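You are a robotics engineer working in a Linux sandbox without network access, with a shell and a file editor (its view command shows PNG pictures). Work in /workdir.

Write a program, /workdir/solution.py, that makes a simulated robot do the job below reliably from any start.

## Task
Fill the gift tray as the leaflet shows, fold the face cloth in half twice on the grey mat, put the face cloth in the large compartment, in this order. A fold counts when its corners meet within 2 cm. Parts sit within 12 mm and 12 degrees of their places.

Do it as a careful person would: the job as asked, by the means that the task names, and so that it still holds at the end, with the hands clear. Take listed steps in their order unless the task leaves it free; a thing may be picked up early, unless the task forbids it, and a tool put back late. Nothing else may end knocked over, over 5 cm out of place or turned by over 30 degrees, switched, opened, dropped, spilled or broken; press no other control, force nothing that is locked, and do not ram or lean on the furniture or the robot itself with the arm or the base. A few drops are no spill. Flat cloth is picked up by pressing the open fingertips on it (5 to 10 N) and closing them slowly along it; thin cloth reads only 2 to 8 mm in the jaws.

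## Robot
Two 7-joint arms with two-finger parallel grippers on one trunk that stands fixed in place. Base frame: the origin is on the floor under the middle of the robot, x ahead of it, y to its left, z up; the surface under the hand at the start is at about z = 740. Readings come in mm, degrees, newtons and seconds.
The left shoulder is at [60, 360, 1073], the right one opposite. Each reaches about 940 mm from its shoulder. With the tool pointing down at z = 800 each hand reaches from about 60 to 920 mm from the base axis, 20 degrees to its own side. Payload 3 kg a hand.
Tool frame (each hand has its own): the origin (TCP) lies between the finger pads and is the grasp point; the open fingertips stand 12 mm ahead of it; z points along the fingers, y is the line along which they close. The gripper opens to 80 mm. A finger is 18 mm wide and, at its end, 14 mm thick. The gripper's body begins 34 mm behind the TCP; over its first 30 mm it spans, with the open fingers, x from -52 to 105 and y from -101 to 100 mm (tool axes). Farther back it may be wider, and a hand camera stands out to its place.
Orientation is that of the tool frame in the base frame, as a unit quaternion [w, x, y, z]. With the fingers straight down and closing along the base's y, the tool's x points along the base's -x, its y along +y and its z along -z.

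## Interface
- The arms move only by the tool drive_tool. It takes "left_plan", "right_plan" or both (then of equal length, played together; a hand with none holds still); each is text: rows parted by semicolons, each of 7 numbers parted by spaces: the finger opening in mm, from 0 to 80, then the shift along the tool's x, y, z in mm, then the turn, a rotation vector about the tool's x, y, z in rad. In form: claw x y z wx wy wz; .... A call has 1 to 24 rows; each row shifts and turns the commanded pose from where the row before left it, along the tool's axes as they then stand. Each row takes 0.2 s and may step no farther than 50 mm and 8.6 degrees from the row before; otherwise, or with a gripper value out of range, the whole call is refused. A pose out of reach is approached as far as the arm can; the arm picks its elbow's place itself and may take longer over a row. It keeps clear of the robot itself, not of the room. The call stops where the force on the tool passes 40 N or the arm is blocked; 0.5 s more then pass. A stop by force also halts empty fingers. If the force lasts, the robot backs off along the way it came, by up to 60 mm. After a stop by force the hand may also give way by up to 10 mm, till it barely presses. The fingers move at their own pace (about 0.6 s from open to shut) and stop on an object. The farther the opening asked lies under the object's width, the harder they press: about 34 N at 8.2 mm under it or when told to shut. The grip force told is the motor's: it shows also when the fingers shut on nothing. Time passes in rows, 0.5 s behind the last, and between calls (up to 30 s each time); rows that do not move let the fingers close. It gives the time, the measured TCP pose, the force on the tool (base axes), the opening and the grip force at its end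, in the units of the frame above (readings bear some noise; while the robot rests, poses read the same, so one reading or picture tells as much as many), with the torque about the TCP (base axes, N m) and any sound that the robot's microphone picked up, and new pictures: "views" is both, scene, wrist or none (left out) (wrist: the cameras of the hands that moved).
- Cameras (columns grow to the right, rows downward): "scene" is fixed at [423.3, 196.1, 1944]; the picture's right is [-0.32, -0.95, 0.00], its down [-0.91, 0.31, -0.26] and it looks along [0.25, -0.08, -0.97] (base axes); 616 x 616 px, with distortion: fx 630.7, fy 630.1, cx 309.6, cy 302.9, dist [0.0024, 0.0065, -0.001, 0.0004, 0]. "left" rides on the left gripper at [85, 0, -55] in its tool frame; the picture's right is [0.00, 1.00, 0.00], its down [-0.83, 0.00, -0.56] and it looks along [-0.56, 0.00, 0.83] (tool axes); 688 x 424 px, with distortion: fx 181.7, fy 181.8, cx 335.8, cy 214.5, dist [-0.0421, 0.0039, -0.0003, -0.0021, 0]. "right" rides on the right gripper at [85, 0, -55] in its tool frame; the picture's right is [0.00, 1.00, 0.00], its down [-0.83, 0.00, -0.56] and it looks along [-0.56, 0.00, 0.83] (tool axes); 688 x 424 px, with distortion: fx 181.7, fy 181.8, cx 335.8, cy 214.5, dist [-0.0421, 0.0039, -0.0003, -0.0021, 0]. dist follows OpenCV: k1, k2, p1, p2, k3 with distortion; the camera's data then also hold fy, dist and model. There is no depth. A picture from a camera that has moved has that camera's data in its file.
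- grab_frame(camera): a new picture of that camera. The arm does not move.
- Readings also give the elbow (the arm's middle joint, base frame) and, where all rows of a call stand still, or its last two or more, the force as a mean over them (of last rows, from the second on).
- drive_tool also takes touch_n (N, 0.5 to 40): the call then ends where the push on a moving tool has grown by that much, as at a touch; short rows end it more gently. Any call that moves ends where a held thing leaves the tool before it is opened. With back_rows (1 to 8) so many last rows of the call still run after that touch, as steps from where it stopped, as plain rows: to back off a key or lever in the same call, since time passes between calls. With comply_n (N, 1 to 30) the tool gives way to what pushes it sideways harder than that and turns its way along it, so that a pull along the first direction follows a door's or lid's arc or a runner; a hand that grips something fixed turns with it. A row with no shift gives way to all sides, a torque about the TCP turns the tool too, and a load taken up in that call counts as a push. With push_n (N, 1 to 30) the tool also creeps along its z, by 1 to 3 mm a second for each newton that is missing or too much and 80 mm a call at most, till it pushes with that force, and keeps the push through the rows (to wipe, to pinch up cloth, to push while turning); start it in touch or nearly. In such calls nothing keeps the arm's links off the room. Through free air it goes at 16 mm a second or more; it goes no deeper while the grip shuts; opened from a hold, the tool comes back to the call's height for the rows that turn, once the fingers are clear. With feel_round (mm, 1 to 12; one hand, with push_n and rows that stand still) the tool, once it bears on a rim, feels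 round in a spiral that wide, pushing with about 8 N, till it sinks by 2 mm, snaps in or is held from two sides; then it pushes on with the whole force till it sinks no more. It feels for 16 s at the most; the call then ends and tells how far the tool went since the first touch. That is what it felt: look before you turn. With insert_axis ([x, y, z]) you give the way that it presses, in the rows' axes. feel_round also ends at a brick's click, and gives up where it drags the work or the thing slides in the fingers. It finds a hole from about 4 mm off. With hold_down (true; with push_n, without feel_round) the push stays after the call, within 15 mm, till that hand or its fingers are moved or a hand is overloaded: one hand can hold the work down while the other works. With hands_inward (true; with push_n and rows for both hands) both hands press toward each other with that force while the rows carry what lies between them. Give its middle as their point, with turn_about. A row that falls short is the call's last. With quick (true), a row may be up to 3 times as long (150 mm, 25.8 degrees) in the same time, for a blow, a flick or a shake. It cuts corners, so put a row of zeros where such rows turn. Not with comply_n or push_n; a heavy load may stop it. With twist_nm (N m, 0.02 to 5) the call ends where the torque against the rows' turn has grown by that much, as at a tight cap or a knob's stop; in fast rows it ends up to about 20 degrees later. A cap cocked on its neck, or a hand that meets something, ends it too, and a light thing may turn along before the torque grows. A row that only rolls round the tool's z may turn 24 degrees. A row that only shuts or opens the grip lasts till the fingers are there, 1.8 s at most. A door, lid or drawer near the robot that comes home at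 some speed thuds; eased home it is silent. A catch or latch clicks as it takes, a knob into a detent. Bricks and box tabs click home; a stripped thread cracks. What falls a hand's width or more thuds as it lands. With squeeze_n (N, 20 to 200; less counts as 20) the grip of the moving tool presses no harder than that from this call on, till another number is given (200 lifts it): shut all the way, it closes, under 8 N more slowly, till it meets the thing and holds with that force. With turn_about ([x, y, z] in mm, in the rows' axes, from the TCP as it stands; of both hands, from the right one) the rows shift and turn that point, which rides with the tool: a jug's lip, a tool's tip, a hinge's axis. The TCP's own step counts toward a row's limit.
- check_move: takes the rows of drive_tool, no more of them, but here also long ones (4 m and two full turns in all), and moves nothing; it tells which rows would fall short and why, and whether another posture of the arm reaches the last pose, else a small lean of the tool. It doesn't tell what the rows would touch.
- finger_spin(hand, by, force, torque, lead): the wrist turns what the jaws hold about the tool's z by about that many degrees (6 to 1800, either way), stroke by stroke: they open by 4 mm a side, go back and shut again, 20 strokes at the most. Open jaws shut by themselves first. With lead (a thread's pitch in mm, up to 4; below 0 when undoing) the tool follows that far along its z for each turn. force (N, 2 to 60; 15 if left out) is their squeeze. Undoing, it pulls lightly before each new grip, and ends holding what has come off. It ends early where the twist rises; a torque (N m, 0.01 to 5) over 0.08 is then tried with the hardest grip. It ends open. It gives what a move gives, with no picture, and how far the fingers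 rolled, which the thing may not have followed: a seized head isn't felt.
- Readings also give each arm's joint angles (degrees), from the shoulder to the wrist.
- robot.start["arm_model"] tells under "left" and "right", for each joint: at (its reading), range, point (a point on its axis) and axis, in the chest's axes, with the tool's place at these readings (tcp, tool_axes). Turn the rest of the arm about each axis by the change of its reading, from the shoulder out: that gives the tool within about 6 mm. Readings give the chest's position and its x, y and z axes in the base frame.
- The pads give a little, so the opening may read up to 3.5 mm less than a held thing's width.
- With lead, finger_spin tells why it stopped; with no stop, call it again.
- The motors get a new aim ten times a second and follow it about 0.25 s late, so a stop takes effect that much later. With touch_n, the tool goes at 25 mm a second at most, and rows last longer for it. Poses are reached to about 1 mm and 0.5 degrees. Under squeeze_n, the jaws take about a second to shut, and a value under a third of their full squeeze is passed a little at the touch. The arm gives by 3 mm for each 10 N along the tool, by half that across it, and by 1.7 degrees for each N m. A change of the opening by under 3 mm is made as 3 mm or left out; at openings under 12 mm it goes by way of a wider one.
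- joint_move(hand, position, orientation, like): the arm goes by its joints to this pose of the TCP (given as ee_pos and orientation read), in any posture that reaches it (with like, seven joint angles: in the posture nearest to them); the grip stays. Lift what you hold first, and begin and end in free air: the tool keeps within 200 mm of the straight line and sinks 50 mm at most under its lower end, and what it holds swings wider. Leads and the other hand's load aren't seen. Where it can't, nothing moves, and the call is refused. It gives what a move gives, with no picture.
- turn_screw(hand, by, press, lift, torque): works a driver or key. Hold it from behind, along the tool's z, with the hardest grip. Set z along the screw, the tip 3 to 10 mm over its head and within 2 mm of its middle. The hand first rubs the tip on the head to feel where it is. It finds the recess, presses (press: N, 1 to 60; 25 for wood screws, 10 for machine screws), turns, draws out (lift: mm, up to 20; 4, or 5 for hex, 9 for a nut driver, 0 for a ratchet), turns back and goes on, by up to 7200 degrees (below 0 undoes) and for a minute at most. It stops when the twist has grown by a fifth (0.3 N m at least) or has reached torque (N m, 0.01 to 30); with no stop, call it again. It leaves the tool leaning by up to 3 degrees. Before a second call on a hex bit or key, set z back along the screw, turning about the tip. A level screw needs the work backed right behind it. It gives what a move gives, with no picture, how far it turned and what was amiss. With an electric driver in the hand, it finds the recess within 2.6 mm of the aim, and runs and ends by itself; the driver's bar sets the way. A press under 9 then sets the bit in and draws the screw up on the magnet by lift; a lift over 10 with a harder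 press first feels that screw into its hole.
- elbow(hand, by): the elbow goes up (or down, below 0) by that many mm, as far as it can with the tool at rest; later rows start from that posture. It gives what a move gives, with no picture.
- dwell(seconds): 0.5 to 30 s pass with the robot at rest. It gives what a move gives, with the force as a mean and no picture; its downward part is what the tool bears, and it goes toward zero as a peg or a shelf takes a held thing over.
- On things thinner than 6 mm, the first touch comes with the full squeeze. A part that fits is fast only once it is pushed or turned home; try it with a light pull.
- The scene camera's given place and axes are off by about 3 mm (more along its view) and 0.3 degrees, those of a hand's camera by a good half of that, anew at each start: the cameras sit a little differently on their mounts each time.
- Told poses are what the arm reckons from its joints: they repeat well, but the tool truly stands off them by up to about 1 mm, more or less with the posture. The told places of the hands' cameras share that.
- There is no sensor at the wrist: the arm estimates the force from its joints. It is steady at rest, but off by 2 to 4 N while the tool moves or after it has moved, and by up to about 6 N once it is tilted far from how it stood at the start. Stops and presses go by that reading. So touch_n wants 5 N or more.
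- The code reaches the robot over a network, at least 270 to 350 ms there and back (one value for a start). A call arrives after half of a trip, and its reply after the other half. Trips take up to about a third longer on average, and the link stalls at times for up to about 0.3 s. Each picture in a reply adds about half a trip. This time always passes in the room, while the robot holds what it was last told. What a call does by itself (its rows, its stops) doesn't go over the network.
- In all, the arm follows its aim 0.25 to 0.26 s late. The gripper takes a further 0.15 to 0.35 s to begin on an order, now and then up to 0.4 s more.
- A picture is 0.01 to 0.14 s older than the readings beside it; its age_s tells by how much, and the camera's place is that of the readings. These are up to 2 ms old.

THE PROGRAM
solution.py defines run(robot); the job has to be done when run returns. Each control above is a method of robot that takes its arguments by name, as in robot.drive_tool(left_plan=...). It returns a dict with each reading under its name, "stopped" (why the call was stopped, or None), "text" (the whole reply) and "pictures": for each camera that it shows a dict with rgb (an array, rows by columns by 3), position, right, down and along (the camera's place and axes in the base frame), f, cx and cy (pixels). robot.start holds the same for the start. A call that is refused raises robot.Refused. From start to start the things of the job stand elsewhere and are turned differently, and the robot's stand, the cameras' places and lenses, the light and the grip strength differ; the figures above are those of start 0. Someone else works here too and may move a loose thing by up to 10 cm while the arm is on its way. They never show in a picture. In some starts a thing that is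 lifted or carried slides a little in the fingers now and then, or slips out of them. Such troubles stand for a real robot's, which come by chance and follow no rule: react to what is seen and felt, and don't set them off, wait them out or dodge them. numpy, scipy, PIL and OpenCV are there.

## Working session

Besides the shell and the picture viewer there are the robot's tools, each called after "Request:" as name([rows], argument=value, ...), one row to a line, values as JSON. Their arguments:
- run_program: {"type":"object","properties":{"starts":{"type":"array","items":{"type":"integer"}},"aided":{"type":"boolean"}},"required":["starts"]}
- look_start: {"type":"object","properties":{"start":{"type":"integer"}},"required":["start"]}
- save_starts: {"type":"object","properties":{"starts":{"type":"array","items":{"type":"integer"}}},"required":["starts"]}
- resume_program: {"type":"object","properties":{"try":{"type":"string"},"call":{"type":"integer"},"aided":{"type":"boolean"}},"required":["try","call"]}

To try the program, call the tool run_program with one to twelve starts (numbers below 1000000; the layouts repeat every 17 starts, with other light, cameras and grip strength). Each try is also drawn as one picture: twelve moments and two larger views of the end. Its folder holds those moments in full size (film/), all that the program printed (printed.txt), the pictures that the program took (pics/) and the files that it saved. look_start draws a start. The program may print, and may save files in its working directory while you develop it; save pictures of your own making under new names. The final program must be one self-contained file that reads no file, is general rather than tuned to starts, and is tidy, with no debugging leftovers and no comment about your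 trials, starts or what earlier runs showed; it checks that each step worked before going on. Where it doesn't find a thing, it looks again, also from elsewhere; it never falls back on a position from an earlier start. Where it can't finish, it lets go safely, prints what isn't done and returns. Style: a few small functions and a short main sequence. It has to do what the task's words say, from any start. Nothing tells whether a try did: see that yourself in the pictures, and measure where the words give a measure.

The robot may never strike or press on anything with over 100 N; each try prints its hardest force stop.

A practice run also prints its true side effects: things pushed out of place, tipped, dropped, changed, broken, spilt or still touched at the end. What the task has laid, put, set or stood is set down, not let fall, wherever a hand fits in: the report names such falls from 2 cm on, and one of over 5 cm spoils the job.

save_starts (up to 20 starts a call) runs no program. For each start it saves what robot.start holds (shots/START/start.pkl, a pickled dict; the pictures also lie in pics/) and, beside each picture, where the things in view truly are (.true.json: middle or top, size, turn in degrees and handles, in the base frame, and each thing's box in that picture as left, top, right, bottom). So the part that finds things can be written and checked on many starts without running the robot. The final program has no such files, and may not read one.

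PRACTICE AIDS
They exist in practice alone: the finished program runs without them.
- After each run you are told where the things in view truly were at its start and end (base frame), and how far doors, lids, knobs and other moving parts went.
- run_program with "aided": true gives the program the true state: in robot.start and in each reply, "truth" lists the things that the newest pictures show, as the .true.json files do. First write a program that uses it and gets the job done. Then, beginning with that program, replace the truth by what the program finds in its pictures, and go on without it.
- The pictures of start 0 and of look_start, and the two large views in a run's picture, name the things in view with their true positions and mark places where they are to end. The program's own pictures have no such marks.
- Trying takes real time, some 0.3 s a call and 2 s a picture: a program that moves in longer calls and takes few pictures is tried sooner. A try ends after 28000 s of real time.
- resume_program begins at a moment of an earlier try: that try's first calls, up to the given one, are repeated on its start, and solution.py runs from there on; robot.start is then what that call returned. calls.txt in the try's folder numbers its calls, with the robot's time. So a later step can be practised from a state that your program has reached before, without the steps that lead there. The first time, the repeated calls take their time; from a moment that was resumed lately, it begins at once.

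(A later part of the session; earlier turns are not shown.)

```bash
cd /workdir && grep -v explain runs/017_start0/printed.txt | grep -v 'look [a-z]* $' | cut -c1-170 | sed -n '1,75p'; echo ...; grep 'locate\|Trying\|choose\|^left' runs/017_start*/printed.txt | cut -c15-150
```

```text
soap dish ([870, 426, 752], -58, 0) gift soap ([736, 364, 752], -3, 0) lip balm ([582, 407, 770], -60, 0) gift tray ([675, -225, 754], -90, 0) cloth [[686,186,746],[627,1
 #1 t4 r4 l[ 519.3  331.  1019.5] a[0 0 0] F[0 0 0] w79.9 r[ 519.9 -329.8 1020.4] a[0 0 0] F[ 0 -1 -1] w79.9  
 #2 t5 r6 r[ 560.5 -330.7 1039.2] a[0 5 0] F[ 1  1 -1] w79.9  
 #4 t8 r11 r[ 559.1 -169.4 1039.7] a[0 5 0] F[1 2 0] w79.9  
  > locate grey mat [703.1  89.7 741. ] yaw 0 tilt 0 ERR [-1.9 -0.3 -1. ] 0.2 (0.1s)
 #6 t10 r15 l[ 519.9  329.5 1019.9] a[0 0 0] F[ 0 -1  1] w79.9 r[ 520.9 -331.3 1020.4] a[0 0 0] F[1 2 0] w79.9  
 #7 t13 r17 l[ 560.6  329.6 1040.4] a[0 5 0] F[ 0 -1 -2] w79.9  
 #9 t15 r21 l[ 559.7  169.1 1039.6] a[0 5 0] F[ 0  0 -1] w79.9  
  > locate soap dish [870.6 422.9 752. ] yaw -58 tilt 0 ERR [ 0.6 -3.1  0. ] 0.3 (0.1s)
 #11 t19 r26 l[852.4 423.1 850.1] a[39 10  1] F[ 0 -1  1] w79.9  
 #13 t23 r33 l[854.1 421.1 851.2] a[-40  10   1] F[-1 -1  0] w79.9  
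  > locate soap dish [869.3 423.9 752. ] yaw -57 tilt 0 ERR [-0.7 -2.1  0. ] 0.5 (0.1s)
  > locate lip balm [580.3 404.5 770. ] yaw 61 tilt 0 ERR [-1.7 -2.5  0. ] 31.0 (0.1s)
  > choose_grip [875.8 413.8 758. ] [-57.5  10.8 -16.9] op 78.0 clear 14 (0.1s)
 #15 t26 r38 l[875.6 415.3 849.4] a[-57  11 -17] F[-2  0  1] w79.9  
 #17 t28 r41 l[875.7 413.3 794.8] a[-57  11 -17] F[1 0 0] w79.9  
 #18 t30 r44 l[875.6 412.7 757.6] a[-57  11 -17] F[0 0 0] w79.9  
 #19 t32 r48 l[875.7 413.1 757.7] a[-57  11 -17] F[0 0 0] w58.0  soap dish ([868, 425, 752], -58, 0)
 #20 t36 r57 l[599.3 -40.1 834.2] a[-58  11 -17] F[ 2 -2 -1] w58.0  soap dish ([592, -28, 828], -58, 0)
 #21 t38 r61 l[600.3 -40.2 768.1] a[-57  11 -17] F[ 1  0 -1] w58.0  soap dish ([593, -28, 762], -58, 0)
 #22 t40 r66 l[599.3 -39.9 759.7] a[-57  11 -17] F[ 1 -1  1] w58.0 stopped in row 6 (left hand): the force on the tool changed by as much as was asked; the c soap dish ([
 #23 t42 r68 l[599.2 -39.9 759.7] a[-57  11 -17] F[1 0 1] w72.0  
 #24 t43 r71 l[598.7 -40.5 849.7] a[-57  11 -17] F[ 0 -1 -1] w72.0  
 #25 t47 r75 l[ 521.   330.3 1020.5] a[0 0 0] F[-1 -1 -1] w79.9  
 #26 t48 r76 r[ 559.5 -330.6 1040. ] a[0 5 0] F[0 1 1] w79.9  
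 #28 t51 r81 r[ 560.  -169.6 1040.9] a[0 5 0] F[ 1 -1  1] w79.9  
  > locate gift tray [ 674.5 -224.3  754. ] yaw 0 tilt 0 ERR [-0.5  0.7  0. ] 0.0 (0.1s)
 #30 t54 r87 r[ 768.2 -203.9  848.6] a[-37   0   0] F[1 0 1] w79.9  
 #32 t60 r95 r[ 769.  -203.7  850.1] a[122   0   0] F[1 1 0] w79.9  
 #33 t62 r98 r[ 768.8 -203.9  850. ] a[143   0   0] F[1 1 1] w79.9  
  > locate gift tray [ 674.3 -224.3  754. ] yaw -0 tilt 0 ERR [-0.7  0.7  0. ] -0.2 (0.2s)
 #35 t68 r106 r[594.1 -30.2 850.3] a[-19   0   0] F[ 1 -1  0] w79.9  
 #36 t69 r108 r[593.9 -30.  850.2] a[-18   0   0] F[ 1  0 -1] w79.9  
 #38 t75 r116 r[593.9 -30.2 850.5] a[141   0   0] F[3 0 1] w79.9  
 #39 t77 r119 r[593.2 -30.3 850. ] a[161   0   0] F[ 0 -2  1] w79.9  
  > locate soap dish [590.6 -27.9 754. ] yaw -58 tilt 0 ERR [-1.4  0.1  0. ] 0.4 (0.1s)
  > locate lip balm None (0.0s)
 #41 t83 r127 r[566.5  11.4 850.1] a[33  0  0] F[0 1 1] w22.3  
 #43 t85 r131 r[565.4  11.1 799.9] a[33  0  0] F[1 0 1] w22.3  
 #44 t87 r134 r[566.4  10.3 770.1] a[33  0  0] F[2 0 1] w22.3 stopped in row 8 (right hand): the force on the tool changed by as much as was asked; the  
 #45 t89 r137 r[566.7  11.6 770.6] a[33  0  0] F[1 0 0] w3.6  soap dish ([591, -28, 754], -58, 0)
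 #46 t91 r141 r[638.7 -50.2 811.2] a[21  0  0] F[0 1 0] w0.0 stopped in row 4 (right hand): the held thing left the tool; the commanded pose is now the soap dish ([592, -
Trying again: the soap dish was lost on the way
 #47 t92 r143 r[638.4 -49.8 811.2] a[21  0  0] F[0 1 0] w14.0  
 #48 t94 r144 r[638.  -49.9 849.8] a[21  0  0] F[1 1 0] w14.0  
 #49 t96 r148 l[ 519.6  329.6 1020.2] a[0 0 0] F[ 0 -2  0] w79.9 r[ 521.3 -329.9 1020. ] a[0 0 0] F[0 0 0] w79.9  
 #50 t98 r151 l[ 499.9  270.3 1040. ] a[0 5 0] F[0 0 2] w79.9  
 #52 t101 r156 l[ 500.5  109.5 1040. ] a[0 5 0] F[0 0 1] w79.9  
  > locate soap dish [590.5 -24.4 752. ] yaw 120 tilt 0 ERR [-1.5 -3.4 -2. ] -0.3 (0.1s)
 #54 t104 r160 l[ 520.   330.3 1019.9] a[0 0 0] F[ 0 -2  0] w79.9  
 #55 t105 r163 r[ 560.  -331.2 1039.8] a[0 5 0] F[-1  0  1] w79.9  
 #57 t108 r167 r[ 559.7 -169.6 1040.5] a[0 5 0] F[0 1 0] w79.9  
  > locate gift tray [ 673.8 -224.4  754. ] yaw 0 tilt 0 ERR [-1.2  0.6  0. ] 0.1 (0.1s)
 #59 t111 r173 r[ 767.9 -204.3  848.6] a[-38   0   0] F[0 0 0] w79.9  
 #61 t117 r181 r[ 768.4 -204.2  850.1] a[122   0   0] F[1 0 0] w79.9  
 #62 t119 r184 r[ 767.9 -204.4  849.9] a[143   0   0] F[ 1  1 -1] w79.9  
  > locate gift tray [ 674.1 -224.3  754. ] yaw -0 tilt 0 ERR [-0.9  0.7  0. ] -0.2 (0.1s)
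 #64 t125 r193 r[590.6 -23.9 850.5] a[-18   0   0] F[1 2 1] w79.9  
 #65 t126 r195 r[591.  -24.2 850.1] a[-18   0   0] F[2 2 1] w79.9  
 #67 t132 r204 r[590.6 -23.8 849.7] a[142   0   0] F[2 1 2] w79.9  
 #68 t134 r207 r[590.9 -23.5 850. ] a[162   0   0] F[2 0 0] w79.9  
  > locate soap dish [591.6 -21.3 754. ] yaw -60 tilt 0 ERR [-0.4 -0.3  0. ] 0.3 (0.1s)
  > locate lip balm [580.2 404.8 770. ] yaw 7 tilt 0 ERR [-1.8 -2.2  0. ] -22.7 (0.1s)
 #70 t140 r216 r[568.3  18.6 850.1] a[30  0  0] F[0 0 1] w22.0  
 #72 t142 r220 r[568.7  18.3 800. ] a[30  0  0] F[1 1 2] w22.0  
 #73 t144 r223 r[567.9  18.  770.2] a[30  0  0] F[0 0 1] w22.0 stopped in row 8 (right hand): the force on the tool changed by as much as was asked; the  
 #74 t146 r227 r[567.9  18.1 770.5] a[30  0  0] F[1 1 1] w3.6  
 #75 t148 r231 r[654.7 -57.9 837.4] a[17 -1  0] F[1 0 0] w0.0 stopped in row 5 (right hand): the held thing left the tool; the commanded pose is now the soap dish ([597, 
Trying again: the soap dish was lost on the way
 #76 t150 r233 r[654.5 -57.8 837.2] a[17  0  0] F[1 0 0] w14.0  
 #77 t151 r235 r[654.4 -58.  849.9] a[17  0  0] F[1 0 1] w14.0  
 #78 t154 r238 l[ 519.9  328.8 1019.7] a[0 0 0] F[-1 -1  0] w79.9 r[ 520.6 -330.7 1020.1] a[0 0 0] F[0 1 0] w79.9  
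 #79 t155 r240 l[ 560.5  330.8 1040.2] a[0 5 0] F[-1  0  0] w79.9  
 #81 t158 r245 l[ 559.8  169.5 1039.9] a[0 5 0] F[ 0 -1  0] w79.9  
  > locate soap dish [595.5   2.5 752. ] yaw -64 tilt 0 ERR [-1.5 -2.5 -2. ] 0.4 (0.1s)
...
0/printed.txt:  > locate grey mat [703.1  89.7 741. ] yaw 0 tilt 0 ERR [-1.9 -0.3 -1. ] 0.2 (0.1s)
0/printed.txt:  > locate soap dish [870.6 422.9 752. ] yaw -58 tilt 0 ERR [ 0.6 -3.1  0. ] 0.3 (0.1s)
0/printed.txt:  > locate soap dish [869.3 423.9 752. ] yaw -57 tilt 0 ERR [-0.7 -2.1  0. ] 0.5 (0.1s)
0/printed.txt:  > locate lip balm [580.3 404.5 770. ] yaw 61 tilt 0 ERR [-1.7 -2.5  0. ] 31.0 (0.1s)
0/printed.txt:  > choose_grip [875.8 413.8 758. ] [-57.5  10.8 -16.9] op 78.0 clear 14 (0.1s)
0/printed.txt:  > locate gift tray [ 674.5 -224.3  754. ] yaw 0 tilt 0 ERR [-0.5  0.7  0. ] 0.0 (0.1s)
0/printed.txt:  > locate gift tray [ 674.3 -224.3  754. ] yaw -0 tilt 0 ERR [-0.7  0.7  0. ] -0.2 (0.2s)
0/printed.txt:  > locate soap dish [590.6 -27.9 754. ] yaw -58 tilt 0 ERR [-1.4  0.1  0. ] 0.4 (0.1s)
0/printed.txt:  > locate lip balm None (0.0s)
0/printed.txt:Trying again: the soap dish was lost on the way
0/printed.txt:  > locate soap dish [590.5 -24.4 752. ] yaw 120 tilt 0 ERR [-1.5 -3.4 -2. ] -0.3 (0.1s)
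0/printed.txt:  > locate gift tray [ 673.8 -224.4  754. ] yaw 0 tilt 0 ERR [-1.2  0.6  0. ] 0.1 (0.1s)
0/printed.txt:  > locate gift tray [ 674.1 -224.3  754. ] yaw -0 tilt 0 ERR [-0.9  0.7  0. ] -0.2 (0.1s)
0/printed.txt:  > locate soap dish [591.6 -21.3 754. ] yaw -60 tilt 0 ERR [-0.4 -0.3  0. ] 0.3 (0.1s)
0/printed.txt:  > locate lip balm [580.2 404.8 770. ] yaw 7 tilt 0 ERR [-1.8 -2.2  0. ] -22.7 (0.1s)
0/printed.txt:Trying again: the soap dish was lost on the way
0/printed.txt:  > locate soap dish [595.5   2.5 752. ] yaw -64 tilt 0 ERR [-1.5 -2.5 -2. ] 0.4 (0.1s)
0/printed.txt:  > locate gift tray [ 674.7 -224.2  754. ] yaw 0 tilt 0 ERR [-0.3  0.8  0. ] 0.1 (0.3s)
0/printed.txt:  > locate gift tray [ 674.1 -224.3  754. ] yaw -0 tilt 0 ERR [-0.9  0.7  0. ] -0.2 (0.2s)
0/printed.txt:  > locate soap dish [596.7   5.1 754. ] yaw -64 tilt 0 ERR [-0.3  0.1  0. ] 0.5 (0.1s)
0/printed.txt:  > locate lip balm [580.2 404.3 770. ] yaw 6 tilt 0 ERR [-1.8 -2.7  0. ] -24.5 (0.1s)
0/printed.txt:left 16.399999999999977
0/printed.txt:  > locate soap dish [ 770.8 -204.   758. ] yaw 89 tilt 0 ERR [ 1.8  0.  -3. ] -1.2 (0.1s)
0/printed.txt:  > locate gift soap [733.1 361.5 752. ] yaw -3 tilt 0 ERR [-2.9 -2.5  0. ] -0.1 (0.1s)
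0/printed.txt:  > locate gift soap [734.5 362.6 752. ] yaw -3 tilt 0 ERR [-1.5 -1.4  0. ] -0.1 (0.1s)
0/printed.txt:  > locate lip balm [581.1 405.1 770. ] yaw -59 tilt 0 ERR [-0.9 -1.9  0. ] 0.6 (0.6s)
0/printed.txt:  > choose_grip [746.5 361.9 758. ] [-3.1  0.  -0. ] op 62.0 clear 2 (0.1s)
0/printed.txt:Trying again: the gift soap was lost on the way
0/printed.txt:  > locate gift soap [711.8 296.4 752. ] yaw -4 tilt 0 ERR [-1.2 -2.6 -1. ] 0.3 (0.1s)
0/printed.txt:  > locate gift soap [712.3 297.5 752. ] yaw -4 tilt 0 ERR [-0.7 -1.5 -1. ] 0.1 (0.1s)
0/printed.txt:  > locate lip balm [580.8 405.5 770. ] yaw 24 tilt 0 ERR [-1.2 -1.5  0. ] -6.0 (0.2s)
0/printed.txt:  > choose_grip [712.3 297.5 758. ] [-3.9  0.  -0. ] op 62.0 clear 9 (0.1s)
0/printed.txt:  > locate gift tray [ 674.5 -224.7  754. ] yaw -0 tilt 0 ERR [-0.5  0.3  0. ] -0.1 (0.4s)
0/printed.txt:  > locate gift tray [ 674.  -224.2  754. ] yaw -0 tilt 0 ERR [-1.   0.8  0. ] -0.3 (0.2s)
0/printed.txt:  > locate gift soap [563.4 -20.9 754. ] yaw -4 tilt 0 ERR [-0.6  0.1  0. ] -0.5 (0.1s)
0/printed.txt:  > locate lip balm None (0.0s)
0/printed.txt:left 13.200000000000045
0/printed.txt:  > locate gift soap [ 767.1 -205.4  777.1] yaw -90 tilt 7 ERR [-1.9 -0.4  3.1] -0.5 (0.6s)
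0/printed.txt:  > locate lip balm [580.  404.2 770. ] yaw 58 tilt 0 ERR [-2.  -2.8  0. ] 28.4 (0.1s)
0/printed.txt:  > locate lip balm [581.8 404.9 770. ] yaw 1 tilt 0 ERR [-0.2 -2.1  0. ] -29.2 (1.0s)
0/printed.txt:  > choose_grip [581.8 404.9 784. ] [-15.   0.  -0.] op 41.0 clear 14 (0.3s)
0/printed.txt:  > locate gift tray [ 674.3 -224.3  754. ] yaw 0 tilt 0 ERR [-0.7  0.7  0. ] 0.0 (0.3s)
0/printed.txt:  > locate gift tray [1074.6  -38.3  754. ] yaw 1 tilt 0 ERR [399.6 186.7   0. ] 0.6 (0.4s)
0/printed.txt:  > locate lip balm [591.7 -29.6 772. ] yaw -3 tilt 0 ERR [-1.3  0.4  0. ] -33.3 (0.1s)
0/printed.txt:left 64.39999999999998
0/printed.txt:  > locate lip balm None (0.0s)
7/printed.txt:  > locate grey mat [652.5 -13.  741. ] yaw -0 tilt 0 ERR [-2.5 -3.  -1. ] -0.2 (0.1s)
7/printed.txt:  > locate soap dish [516.1 261.4 752. ] yaw 1 tilt 0 ERR [ 0.1 -1.6  0. ] 0.0 (0.1s)
7/printed.txt:  > locate soap dish [515.6 261.  752. ] yaw 2 tilt 0 ERR [-0.4 -2.   0. ] 0.6 (0.1s)
7/printed.txt:  > locate lip balm [638.1 294.9 770. ] yaw -1 tilt 0 ERR [-0.9 -1.1  0. ] -4.7 (0.7s)
7/printed.txt:  > choose_grip [515.6 261.  758. ] [1.6 0.  0. ] op 78.0 clear 12 (0.1s)
7/printed.txt:  > locate gift tray [ 622.7 -324.9  754. ] yaw 0 tilt 0 ERR [-2.3  0.1  0. ] 0.0 (0.1s)
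7/printed.txt:  > locate gift tray [ 628.4 -323.1  754. ] yaw -0 tilt 0 ERR [3.4 1.9 0. ] -0.4 (0.2s)
7/printed.txt:  > locate soap dish [562.8 116.9 746.4] yaw 1 tilt 1 ERR [-0.2 -0.1 -7.6] -0.2 (0.1s)
7/printed.txt:  > locate lip balm [637.5 296.5 770. ] yaw -7 tilt 0 ERR [-1.5  0.5  0. ] -10.9 (0.1s)
7/printed.txt:Trying again: the hand did not get to the soap dish
7/printed.txt:  > locate soap dish [562.7 117.  752. ] yaw 1 tilt 0 ERR [-1.3 -0.  -2. ] 0.4 (0.1s)
7/printed.txt:  > locate gift tray [ 623.1 -325.1  754. ] yaw 0 tilt 0 ERR [-1.9 -0.1  0. ] 0.1 (0.1s)
7/printed.txt:  > locate gift tray [ 628.5 -324.   754. ] yaw -1 tilt 0 ERR [3.5 1.  0. ] -1.0 (0.1s)
7/printed.txt:  > locate soap dish [564.  117.2 746.4] yaw 1 tilt 2 ERR [ 0.   0.2 -7.6] -0.3 (0.1s)
7/printed.txt:  > locate lip balm [636.6 295.8 770. ] yaw 58 tilt 0 ERR [-2.4 -0.2  0. ] -35.8 (0.5s)
7/printed.txt:Trying again: the hand did not get to the soap dish
7/printed.txt:  > locate soap dish [563.1 117.2 752. ] yaw 2 tilt 0 ERR [-1.9 -0.8 -2. ] 1.2 (0.1s)
7/printed.txt:  > locate gift tray [ 622.5 -325.   754. ] yaw 0 tilt 0 ERR [-2.5  0.   0. ] 0.0 (0.2s)
7/printed.txt:  > locate gift tray [ 626.6 -324.6  754. ] yaw -0 tilt 0 ERR [1.6 0.4 0. ] -0.4 (0.2s)
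7/printed.txt:  > locate soap dish [564.8 117.4 746.4] yaw 1 tilt 2 ERR [-0.2 -0.6 -7.6] 0.1 (0.1s)
7/printed.txt:  > locate lip balm [636.9 296.  770. ] yaw -7 tilt 0 ERR [-2.1  0.   0. ] -11.2 (0.5s)
7/printed.txt:Trying again: the hand did not get to the soap dish
7/printed.txt:  > locate soap dish [566.9 116.7 752. ] yaw 1 tilt 0 ERR [ 0.9 -1.3 -2. ] 0.4 (0.1s)
7/printed.txt:  > locate gift tray [ 622.8 -325.1  754. ] yaw 0 tilt 0 ERR [-2.2 -0.1  0. ] 0.1 (0.2s)
7/printed.txt:  > locate gift tray [ 628.1 -323.2  754. ] yaw -0 tilt 0 ERR [3.1 1.8 0. ] -0.3 (0.1s)
7/printed.txt:  > locate soap dish [563.5 117.3 754. ] yaw 0 tilt 0 ERR [-2.5 -0.7  0. ] -0.5 (0.1s)
7/printed.txt:  > locate lip balm None (0.7s)
7/printed.txt:left 11.899999999999977
7/printed.txt:  > locate soap dish [ 721.3 -303.5  758. ] yaw 90 tilt 0 ERR [-0.7 -0.5 -3. ] -0.0 (0.1s)
7/printed.txt:  > locate gift soap [620.8 236.2 752. ] yaw -18 tilt 0 ERR [-0.2 -0.8  0. ] 0.0 (0.1s)
7/printed.txt:  > locate gift soap [621.1 235.9 752. ] yaw -18 tilt 0 ERR [ 0.1 -1.1  0. ] -0.3 (0.1s)
7/printed.txt:  > locate lip balm [638.6 294.8 770. ] yaw 54 tilt 0 ERR [-0.4 -1.2  0. ] -39.7 (1.0s)
7/printed.txt:  > choose_grip [643.9 228.4 758. ] [-18.3 -28.5   9.4] op 62.0 clear 5 (0.1s)
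7/printed.txt:  > locate gift tray [ 622.8 -324.6  754. ] yaw 0 tilt 0 ERR [-2.2  0.4  0. ] 0.1 (0.1s)
7/printed.txt:  > locate gift tray [ 628.8 -324.3  754. ] yaw -1 tilt 0 ERR [3.8 0.7 0. ] -0.8 (0.1s)
7/printed.txt:  > locate gift soap [561.6 106.6 754. ] yaw -19 tilt 0 ERR [-0.4 -0.4  0. ] 0.2 (0.1s)
7/printed.txt:  > locate lip balm [638.1 296.9 770. ] yaw -7 tilt 0 ERR [-0.9  0.9  0. ] -10.9 (0.0s)
7/printed.txt:left 10.700000000000045
7/printed.txt:  > locate gift soap [ 722.6 -306.7  772. ] yaw -91 tilt 0 ERR [-0.4 -1.7 -2. ] -0.1 (1.0s)
7/printed.txt:  > locate lip balm [638.4 294.1 770. ] yaw 11 tilt 0 ERR [-0.6 -1.9  0. ] 7.0 (0.1s)
7/printed.txt:  > locate lip balm [639.  294.6 770. ] yaw 68 tilt 0 ERR [-0.  -1.4  0. ] -25.7 (0.2s)
7/printed.txt:  > choose_grip [639.  294.6 784. ] [-75.   0.  -0.] op 41.0 clear 16 (0.3s)
7/printed.txt:  > locate gift tray [ 623.  -324.4  754. ] yaw 0 tilt 0 ERR [-2.   0.6  0. ] 0.1 (0.2s)
7/printed.txt:  > locate gift tray [ 990.  -123.4  754. ] yaw 13 tilt 0 ERR [365.  201.6   0. ] 13.2 (0.1s)
7/printed.txt:  > locate lip balm [562.1 107.2 767.9] yaw 13 tilt 1 ERR [ 0.1 -0.8 -4.1] 9.2 (0.3s)
7/printed.txt:left 63.89999999999998
7/printed.txt:  > locate lip balm None (0.0s)
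```

```bash
cd /workdir && cat dev/mont.py; ls runs/017_start0/pics | tr '\n' ' ' | cut -c1-300; grep -B12 -A3 '#213' runs/017_start0/printed.txt | cut -c1-150; grep -B16 '#208 ' runs/017_start0/printed.txt | cut -c1-150
```

```text
import sys; sys.path.insert(0,'/workdir/dev')
from util import *
run=glob.glob('/workdir/runs/%s*'%sys.argv[1])[0]; cols=int(sys.argv[2]); sc=float(sys.argv[3])
fs=[]
for pat in sys.argv[4:]: fs+=sorted(glob.glob(run+'/pics/'+pat+'.png'))
print([f.split('/')[-1][:-4] for f in fs])
montage([Image.open(f).convert('RGB') for f in fs],cols,'/tmp/a.png',sc)
000_left.json 000_left.png 000_right.json 000_right.png 000_scene.json 000_scene.png 004_right.json 004_right.png 006_right.json 006_right.png 010_left.json 010_left.png 012_left.json 012_left.png 015_left.json 015_left.png 018_left.json 018_left.png 020_left.json 020_left.png 035_right.json 035_rig
 #206 look right 
 #207 t403 r653 r[ 559.8 -169.5 1040.2] a[0 5 0] F[1 1 1] w77.4  
 #208 look right 
  > explain 0.26 n1 (0.1s)
  > explain 0.09 n1 (0.1s)
  > explain 0.99 n2 (0.0s)
  > explain 0.18 n1 (0.1s)
  > locate gift tray [ 674.3 -224.3  754. ] yaw 0 tilt 0 ERR [-0.7  0.7  0. ] 0.0 (0.3s)
 #209 t407 r660 r[ 767.5 -289.6  849.2] a[-44   0   0] F[2 0 0] w77.4  
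 #210 look right 
 #211 t413 r668 r[ 767.4 -289.7  850.1] a[115   0   0] F[1 1 1] w77.4  
 #212 t415 r670 r[ 767.2 -289.5  850.4] a[135   0   0] F[1 0 0] w77.4  
 #213 look right 
  > explain 0.87 n1 (0.0s)
  > explain 0.20 n2 (0.1s)
  > explain 0.78 n1 (0.0s)
  > locate lip balm [581.8 404.9 770. ] yaw 1 tilt 0 ERR [-0.2 -2.1  0. ] -29.2 (1.0s)
  > choose_grip [581.8 404.9 784. ] [-15.   0.  -0.] op 41.0 clear 14 (0.3s)
 #194 t379 r614 l[581.8 404.9 850.2] a[-15   0   0] F[-1  0  0] w40.7  
 #195 look left 
 #196 t381 r618 l[582.2 405.1 819.8] a[-15   0   0] F[-2  1  1] w40.7  
 #197 t383 r621 l[581.8 404.8 784. ] a[-15   0   0] F[ 0 -2  0] w40.7  
 #198 t385 r624 l[581.8 404.9 783.9] a[-15   0   0] F[ 0 -2  0] w20.2  lip balm ([582, 405, 770], -60, 0)
 #199 t388 r631 l[593.5 -30.5 858.2] a[-15   0   0] F[ 0 -1 -2] w20.2  lip balm ([593, -30, 845], -60, 0)
 #200 t390 r635 l[593.3 -30.4 794.3] a[-15   0   0] F[-1 -2  1] w20.2  lip balm ([593, -30, 780], -60, 0)
 #201 t393 r639 l[594.6 -30.  785.9] a[-15   0   0] F[-1  0  1] w20.2 stopped in row 6 (left hand): the force on the tool changed by as much as was as
 #202 t394 r642 l[593.6 -30.2 785.9] a[-15   0   0] F[ 0 -1  0] w34.2  lip balm ([593, -30, 772], -60, 0)
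 #203 t396 r644 l[593.6 -29.9 849.9] a[-15   0   0] F[ 1 -1 -1] w34.2  
 #204 t399 r648 l[ 517.7  330.2 1019.3] a[0 0 0] F[ 1 -3 -1] w79.9  
 #205 t400 r649 r[ 560.2 -330.6 1039.7] a[0 5 0] F[1 2 1] w77.4  
 #206 look right 
 #207 t403 r653 r[ 559.8 -169.5 1040.2] a[0 5 0] F[1 1 1] w77.4  
 #208 look right 
```

```bash
cd /workdir && for s in 0 7; do grep -v explain runs/017_start$s/printed.txt | grep -B7 -A4 '^left 1' | sed 's/stopped in row/STOP/; s/the force on the tool changed by as much as was asked//' | cut -c1-190; done; grep -B5 -A2 'soap was lost' runs/017_start0/printed.txt | cut -c1-260;  grep -B1 'dish was lost' runs/017_start0/printed.txt | cut -c1-260; sed -n 1,8p runs/017_start0/calls.txt | cut -c1-200; ls runs/017_start0/pics/*.png | wc -l; ls runs/017_start0/pics/ | grep png | tr '\n' ' ' | sed 's/.png//g; s/_right/r/g; s/_left/l/g'
```

```text
 #101 t198 r313 r[576.1  46.3 800.6] a[27  0  0] F[0 2 0] w22.0  
 #102 t201 r316 r[576.1  46.8 769.9] a[27  0  0] F[0 1 2] w22.0 STOP 8 (right hand): ; the  
 #103 t202 r320 r[576.2  46.9 770.1] a[26  0  0] F[1 2 2] w3.6  soap dish ([597, 6, 754], -64, 0)
 #104 t205 r326 r[ 767.7 -159.   838. ] a[0 0 0] F[0 1 0] w3.2  soap dish ([769, -205, 816], -90, 2)
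 #105 look right soap dish ([769, -205, 817], -90, 2)
 #106 t208 r332 r[ 768.  -157.5  790.3] a[0 0 0] F[0 1 1] w3.2  soap dish ([769, -203, 769], -90, 2)
 #107 t209 r336 r[ 768.9 -157.   784.4] a[0 0 0] F[0 1 1] w3.2 STOP 5 (right hand): ; the  soap dish ([770, -203, 763], -90, 2)
left 16.399999999999977
 #108 look right soap dish ([769, -203, 763], -90, 2)
 #109 t211 r340 r[ 769.  -157.1  784.5] a[0 0 0] F[0 2 2] w13.3  soap dish ([769, -204, 761], -90, 3)
 #110 t213 r342 r[ 768.5 -158.   849.8] a[0 0 0] F[0 1 0] w13.3  
 #111 t215 r345 r[ 768.5 -203.3  849.5] a[-37   0   0] F[1 3 2] w13.3  
--
 #170 t328 r532 r[563.2 -20.7 802.6] a[175   0   0] F[1 0 2] w61.9  
 #171 t331 r535 r[563.2 -20.2 765.9] a[175   0   0] F[ 0 -1  1] w61.9  
 #172 t333 r538 r[563.2 -20.4 766. ] a[175   0   0] F[ 0 -2  1] w41.4  
 #173 t337 r547 r[ 767.9 -204.3  812.9] a[90  0  0] F[2 0 1] w41.4  gift soap ([768, -205, 801], -89, 0)
 #174 look right 
 #175 t338 r551 r[ 768.6 -204.6  797.5] a[90  0  0] F[1 1 0] w41.4  gift soap ([769, -206, 786], -89, 0)
 #176 t341 r556 r[ 768.3 -204.2  789.2] a[90  0  0] F[ 1  1 -1] w41.4 STOP 8 (right hand): ; the  soap dish ([770, -204, 758], -90, 0) gift soap ([768, -205, 777], -89, 0)
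left 13.200000000000045
 #177 look right gift soap ([769, -205, 777], -89, 0)
 #178 t343 r560 r[ 768.5 -204.3  789.4] a[90  0  0] F[1 1 0] w51.5  gift soap ([769, -205, 774], -89, 0)
 #179 t344 r563 r[ 768.1 -204.3  850.3] a[90  0  0] F[ 1  0 -2] w51.5  
 #180 t349 r568 r[ 768.6 -204.2  850. ] a[-38   0   0] F[ 1  2 -1] w51.5  
 #120 t235 r372 r[517.9 116.4 799.7] a[90  0  0] F[ 0 -1  1] w21.9  
 #121 t238 r376 r[517.3 117.3 770.1] a[90  0  0] F[ 1 -1  2] w21.9 STOP 8 (right hand): ; the  
 #122 t239 r379 r[517.5 117.3 770.5] a[90  0  0] F[ 3 -1  3] w3.6  soap dish ([563, 117, 754], 1, 0)
 #123 t243 r388 r[ 722.8 -257.   836.9] a[0 0 0] F[1 0 0] w3.6  soap dish ([722, -303, 820], -90, 0)
 #124 look right soap dish ([722, -302, 820], -90, 0)
 #125 t246 r393 r[ 722.2 -257.1  790.3] a[-1  0  0] F[ 0 -1 -1] w3.6  soap dish ([721, -303, 774], -91, 0)
 #126 t248 r399 r[ 722.4 -257.2  779.9] a[0 0 0] F[ 2 -1  1] w3.6 STOP 9 (right hand): ; the  soap dish ([722, -303, 763], -90, 0)
left 11.899999999999977
 #127 look right 
 #128 t250 r404 r[ 722.2 -256.8  779.9] a[0 0 0] F[1 1 1] w13.4  soap dish ([722, -303, 761], -90, 3)
 #129 t252 r406 r[ 722.  -257.5  849. ] a[0 0 0] F[ 0 -1  0] w13.4  
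 #130 t254 r410 r[ 722.9 -302.5  851.2] a[-45   0   0] F[0 0 1] w13.4  
--
 #171 t336 r542 r[562.6 106.6 801.5] a[161   0   0] F[ 0 -3  1] w62.1  
 #172 t338 r544 r[562.  107.4 766.6] a[161   0   0] F[ 0 -1  1] w62.1  
 #173 t340 r547 r[562.1 107.4 766.7] a[161   0   0] F[ 0 -1  1] w41.3  gift soap ([563, 107, 754], 161, 0)
 #174 t344 r554 r[ 720.2 -305.2  814.1] a[89  0  0] F[ 0 -3  0] w41.3  gift soap ([720, -306, 801], 89, 0)
 #175 look right 
 #176 t346 r559 r[ 723.9 -305.   798.2] a[89  0  0] F[1 0 1] w41.3  gift soap ([724, -306, 786], 89, 0)
 #177 t349 r564 r[ 723.2 -304.9  786.7] a[89  0  0] F[ 0 -1  2] w41.3 STOP 9 (right hand): ; the  soap dish ([722, -303, 758], -90, 0) gift soap ([723, -305, 774], 89, 0)
left 10.700000000000045
 #178 look right 
 #179 t351 r568 r[ 723.2 -305.   786.7] a[89  0  0] F[ 0 -1  2] w51.3  
 #180 t353 r571 r[ 722.5 -305.3  849.7] a[89  0  0] F[ 0 -1  0] w51.3  
 #181 t358 r577 r[ 722.4 -305.4  849.7] a[-45   0   0] F[1 0 1] w51.3  
 #126 look left 
 #127 t246 r399 l[746.8 360.9 793.8] a[-3  0  0] F[0 0 1] w61.9  
 #128 t249 r403 l[747.  362.6 757.9] a[-3  0  0] F[ 0 -2  1] w61.9  
 #129 t251 r406 l[746.9 362.8 757.8] a[-3  0  0] F[ 0 -2  0] w41.8  gift soap ([735, 363, 752], -3, 0)
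 #130 t253 r410 l[699.  231.3 833.6] a[-3  0  0] F[-1  0  1] w0.0 stopped in row 6 (left hand): the held thing left the tool; the commanded pose is now the  gift soap ([713, 299, 753], -4, 3)
Trying again: the gift soap was lost on the way
 #131 t254 r412 l[699.1 231.2 833.8] a[-3  0  0] F[-1 -1  0] w14.0  
 #132 t255 r413 l[698.9 231.5 849.8] a[-3  0  0] F[ 0 -1 -1] w14.0  
 #46 t91 r141 r[638.7 -50.2 811.2] a[21  0  0] F[0 1 0] w0.0 stopped in row 4 (right hand): the held thing left the tool; the commanded pose is now the soap dish ([592, -21, 754], -60, 0)
Trying again: the soap dish was lost on the way
--
 #75 t148 r231 r[654.7 -57.9 837.4] a[17 -1  0] F[1 0 0] w0.0 stopped in row 5 (right hand): the held thing left the tool; the commanded pose is now the soap dish ([597, 5, 754], -64, 0)
Trying again: the soap dish was lost on the way
1 3.9 s drive_tool
2 5.3 s drive_tool
3 5.6 s grab_frame
4 7.8 s drive_tool
5 8.1 s grab_frame
6 10.5 s drive_tool
7 12.7 s drive_tool
8 13.0 s grab_frame
76
000l 000r 000_scene 004r 006r 010l 012l 015l 018l 020l 035r 037r 040r 044r 048r 052r 055r 066l 068l 072r 074r 077r 081r 085r 089r 092r 102l 105l 108r 110r 113r 116r 120r 123r 126r 131r 135r 139r 143r 146l 149l 151l 153l 155l 166l 168l 170l 172l 174l 187r 189r 191r 195r 198r 202r 204r 209r 212r 217r 220r 224l 226l 228l 230l 232l 244r 246r 249r 252r 254r 258r 260r 265r 277r 281r 283r 
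```

```bash
cd /workdir && python3 dev/mont.py 017_start0 2 1.0 120_right 123_right 126_right 131_right 135_right 209_right 217_right 249_right 252_right 254_right 260_right 265_right
```

```text
['120_right', '123_right', '126_right', '131_right', '135_right', '209_right', '217_right', '249_right', '252_right', '254_right', '260_right', '265_right']
```

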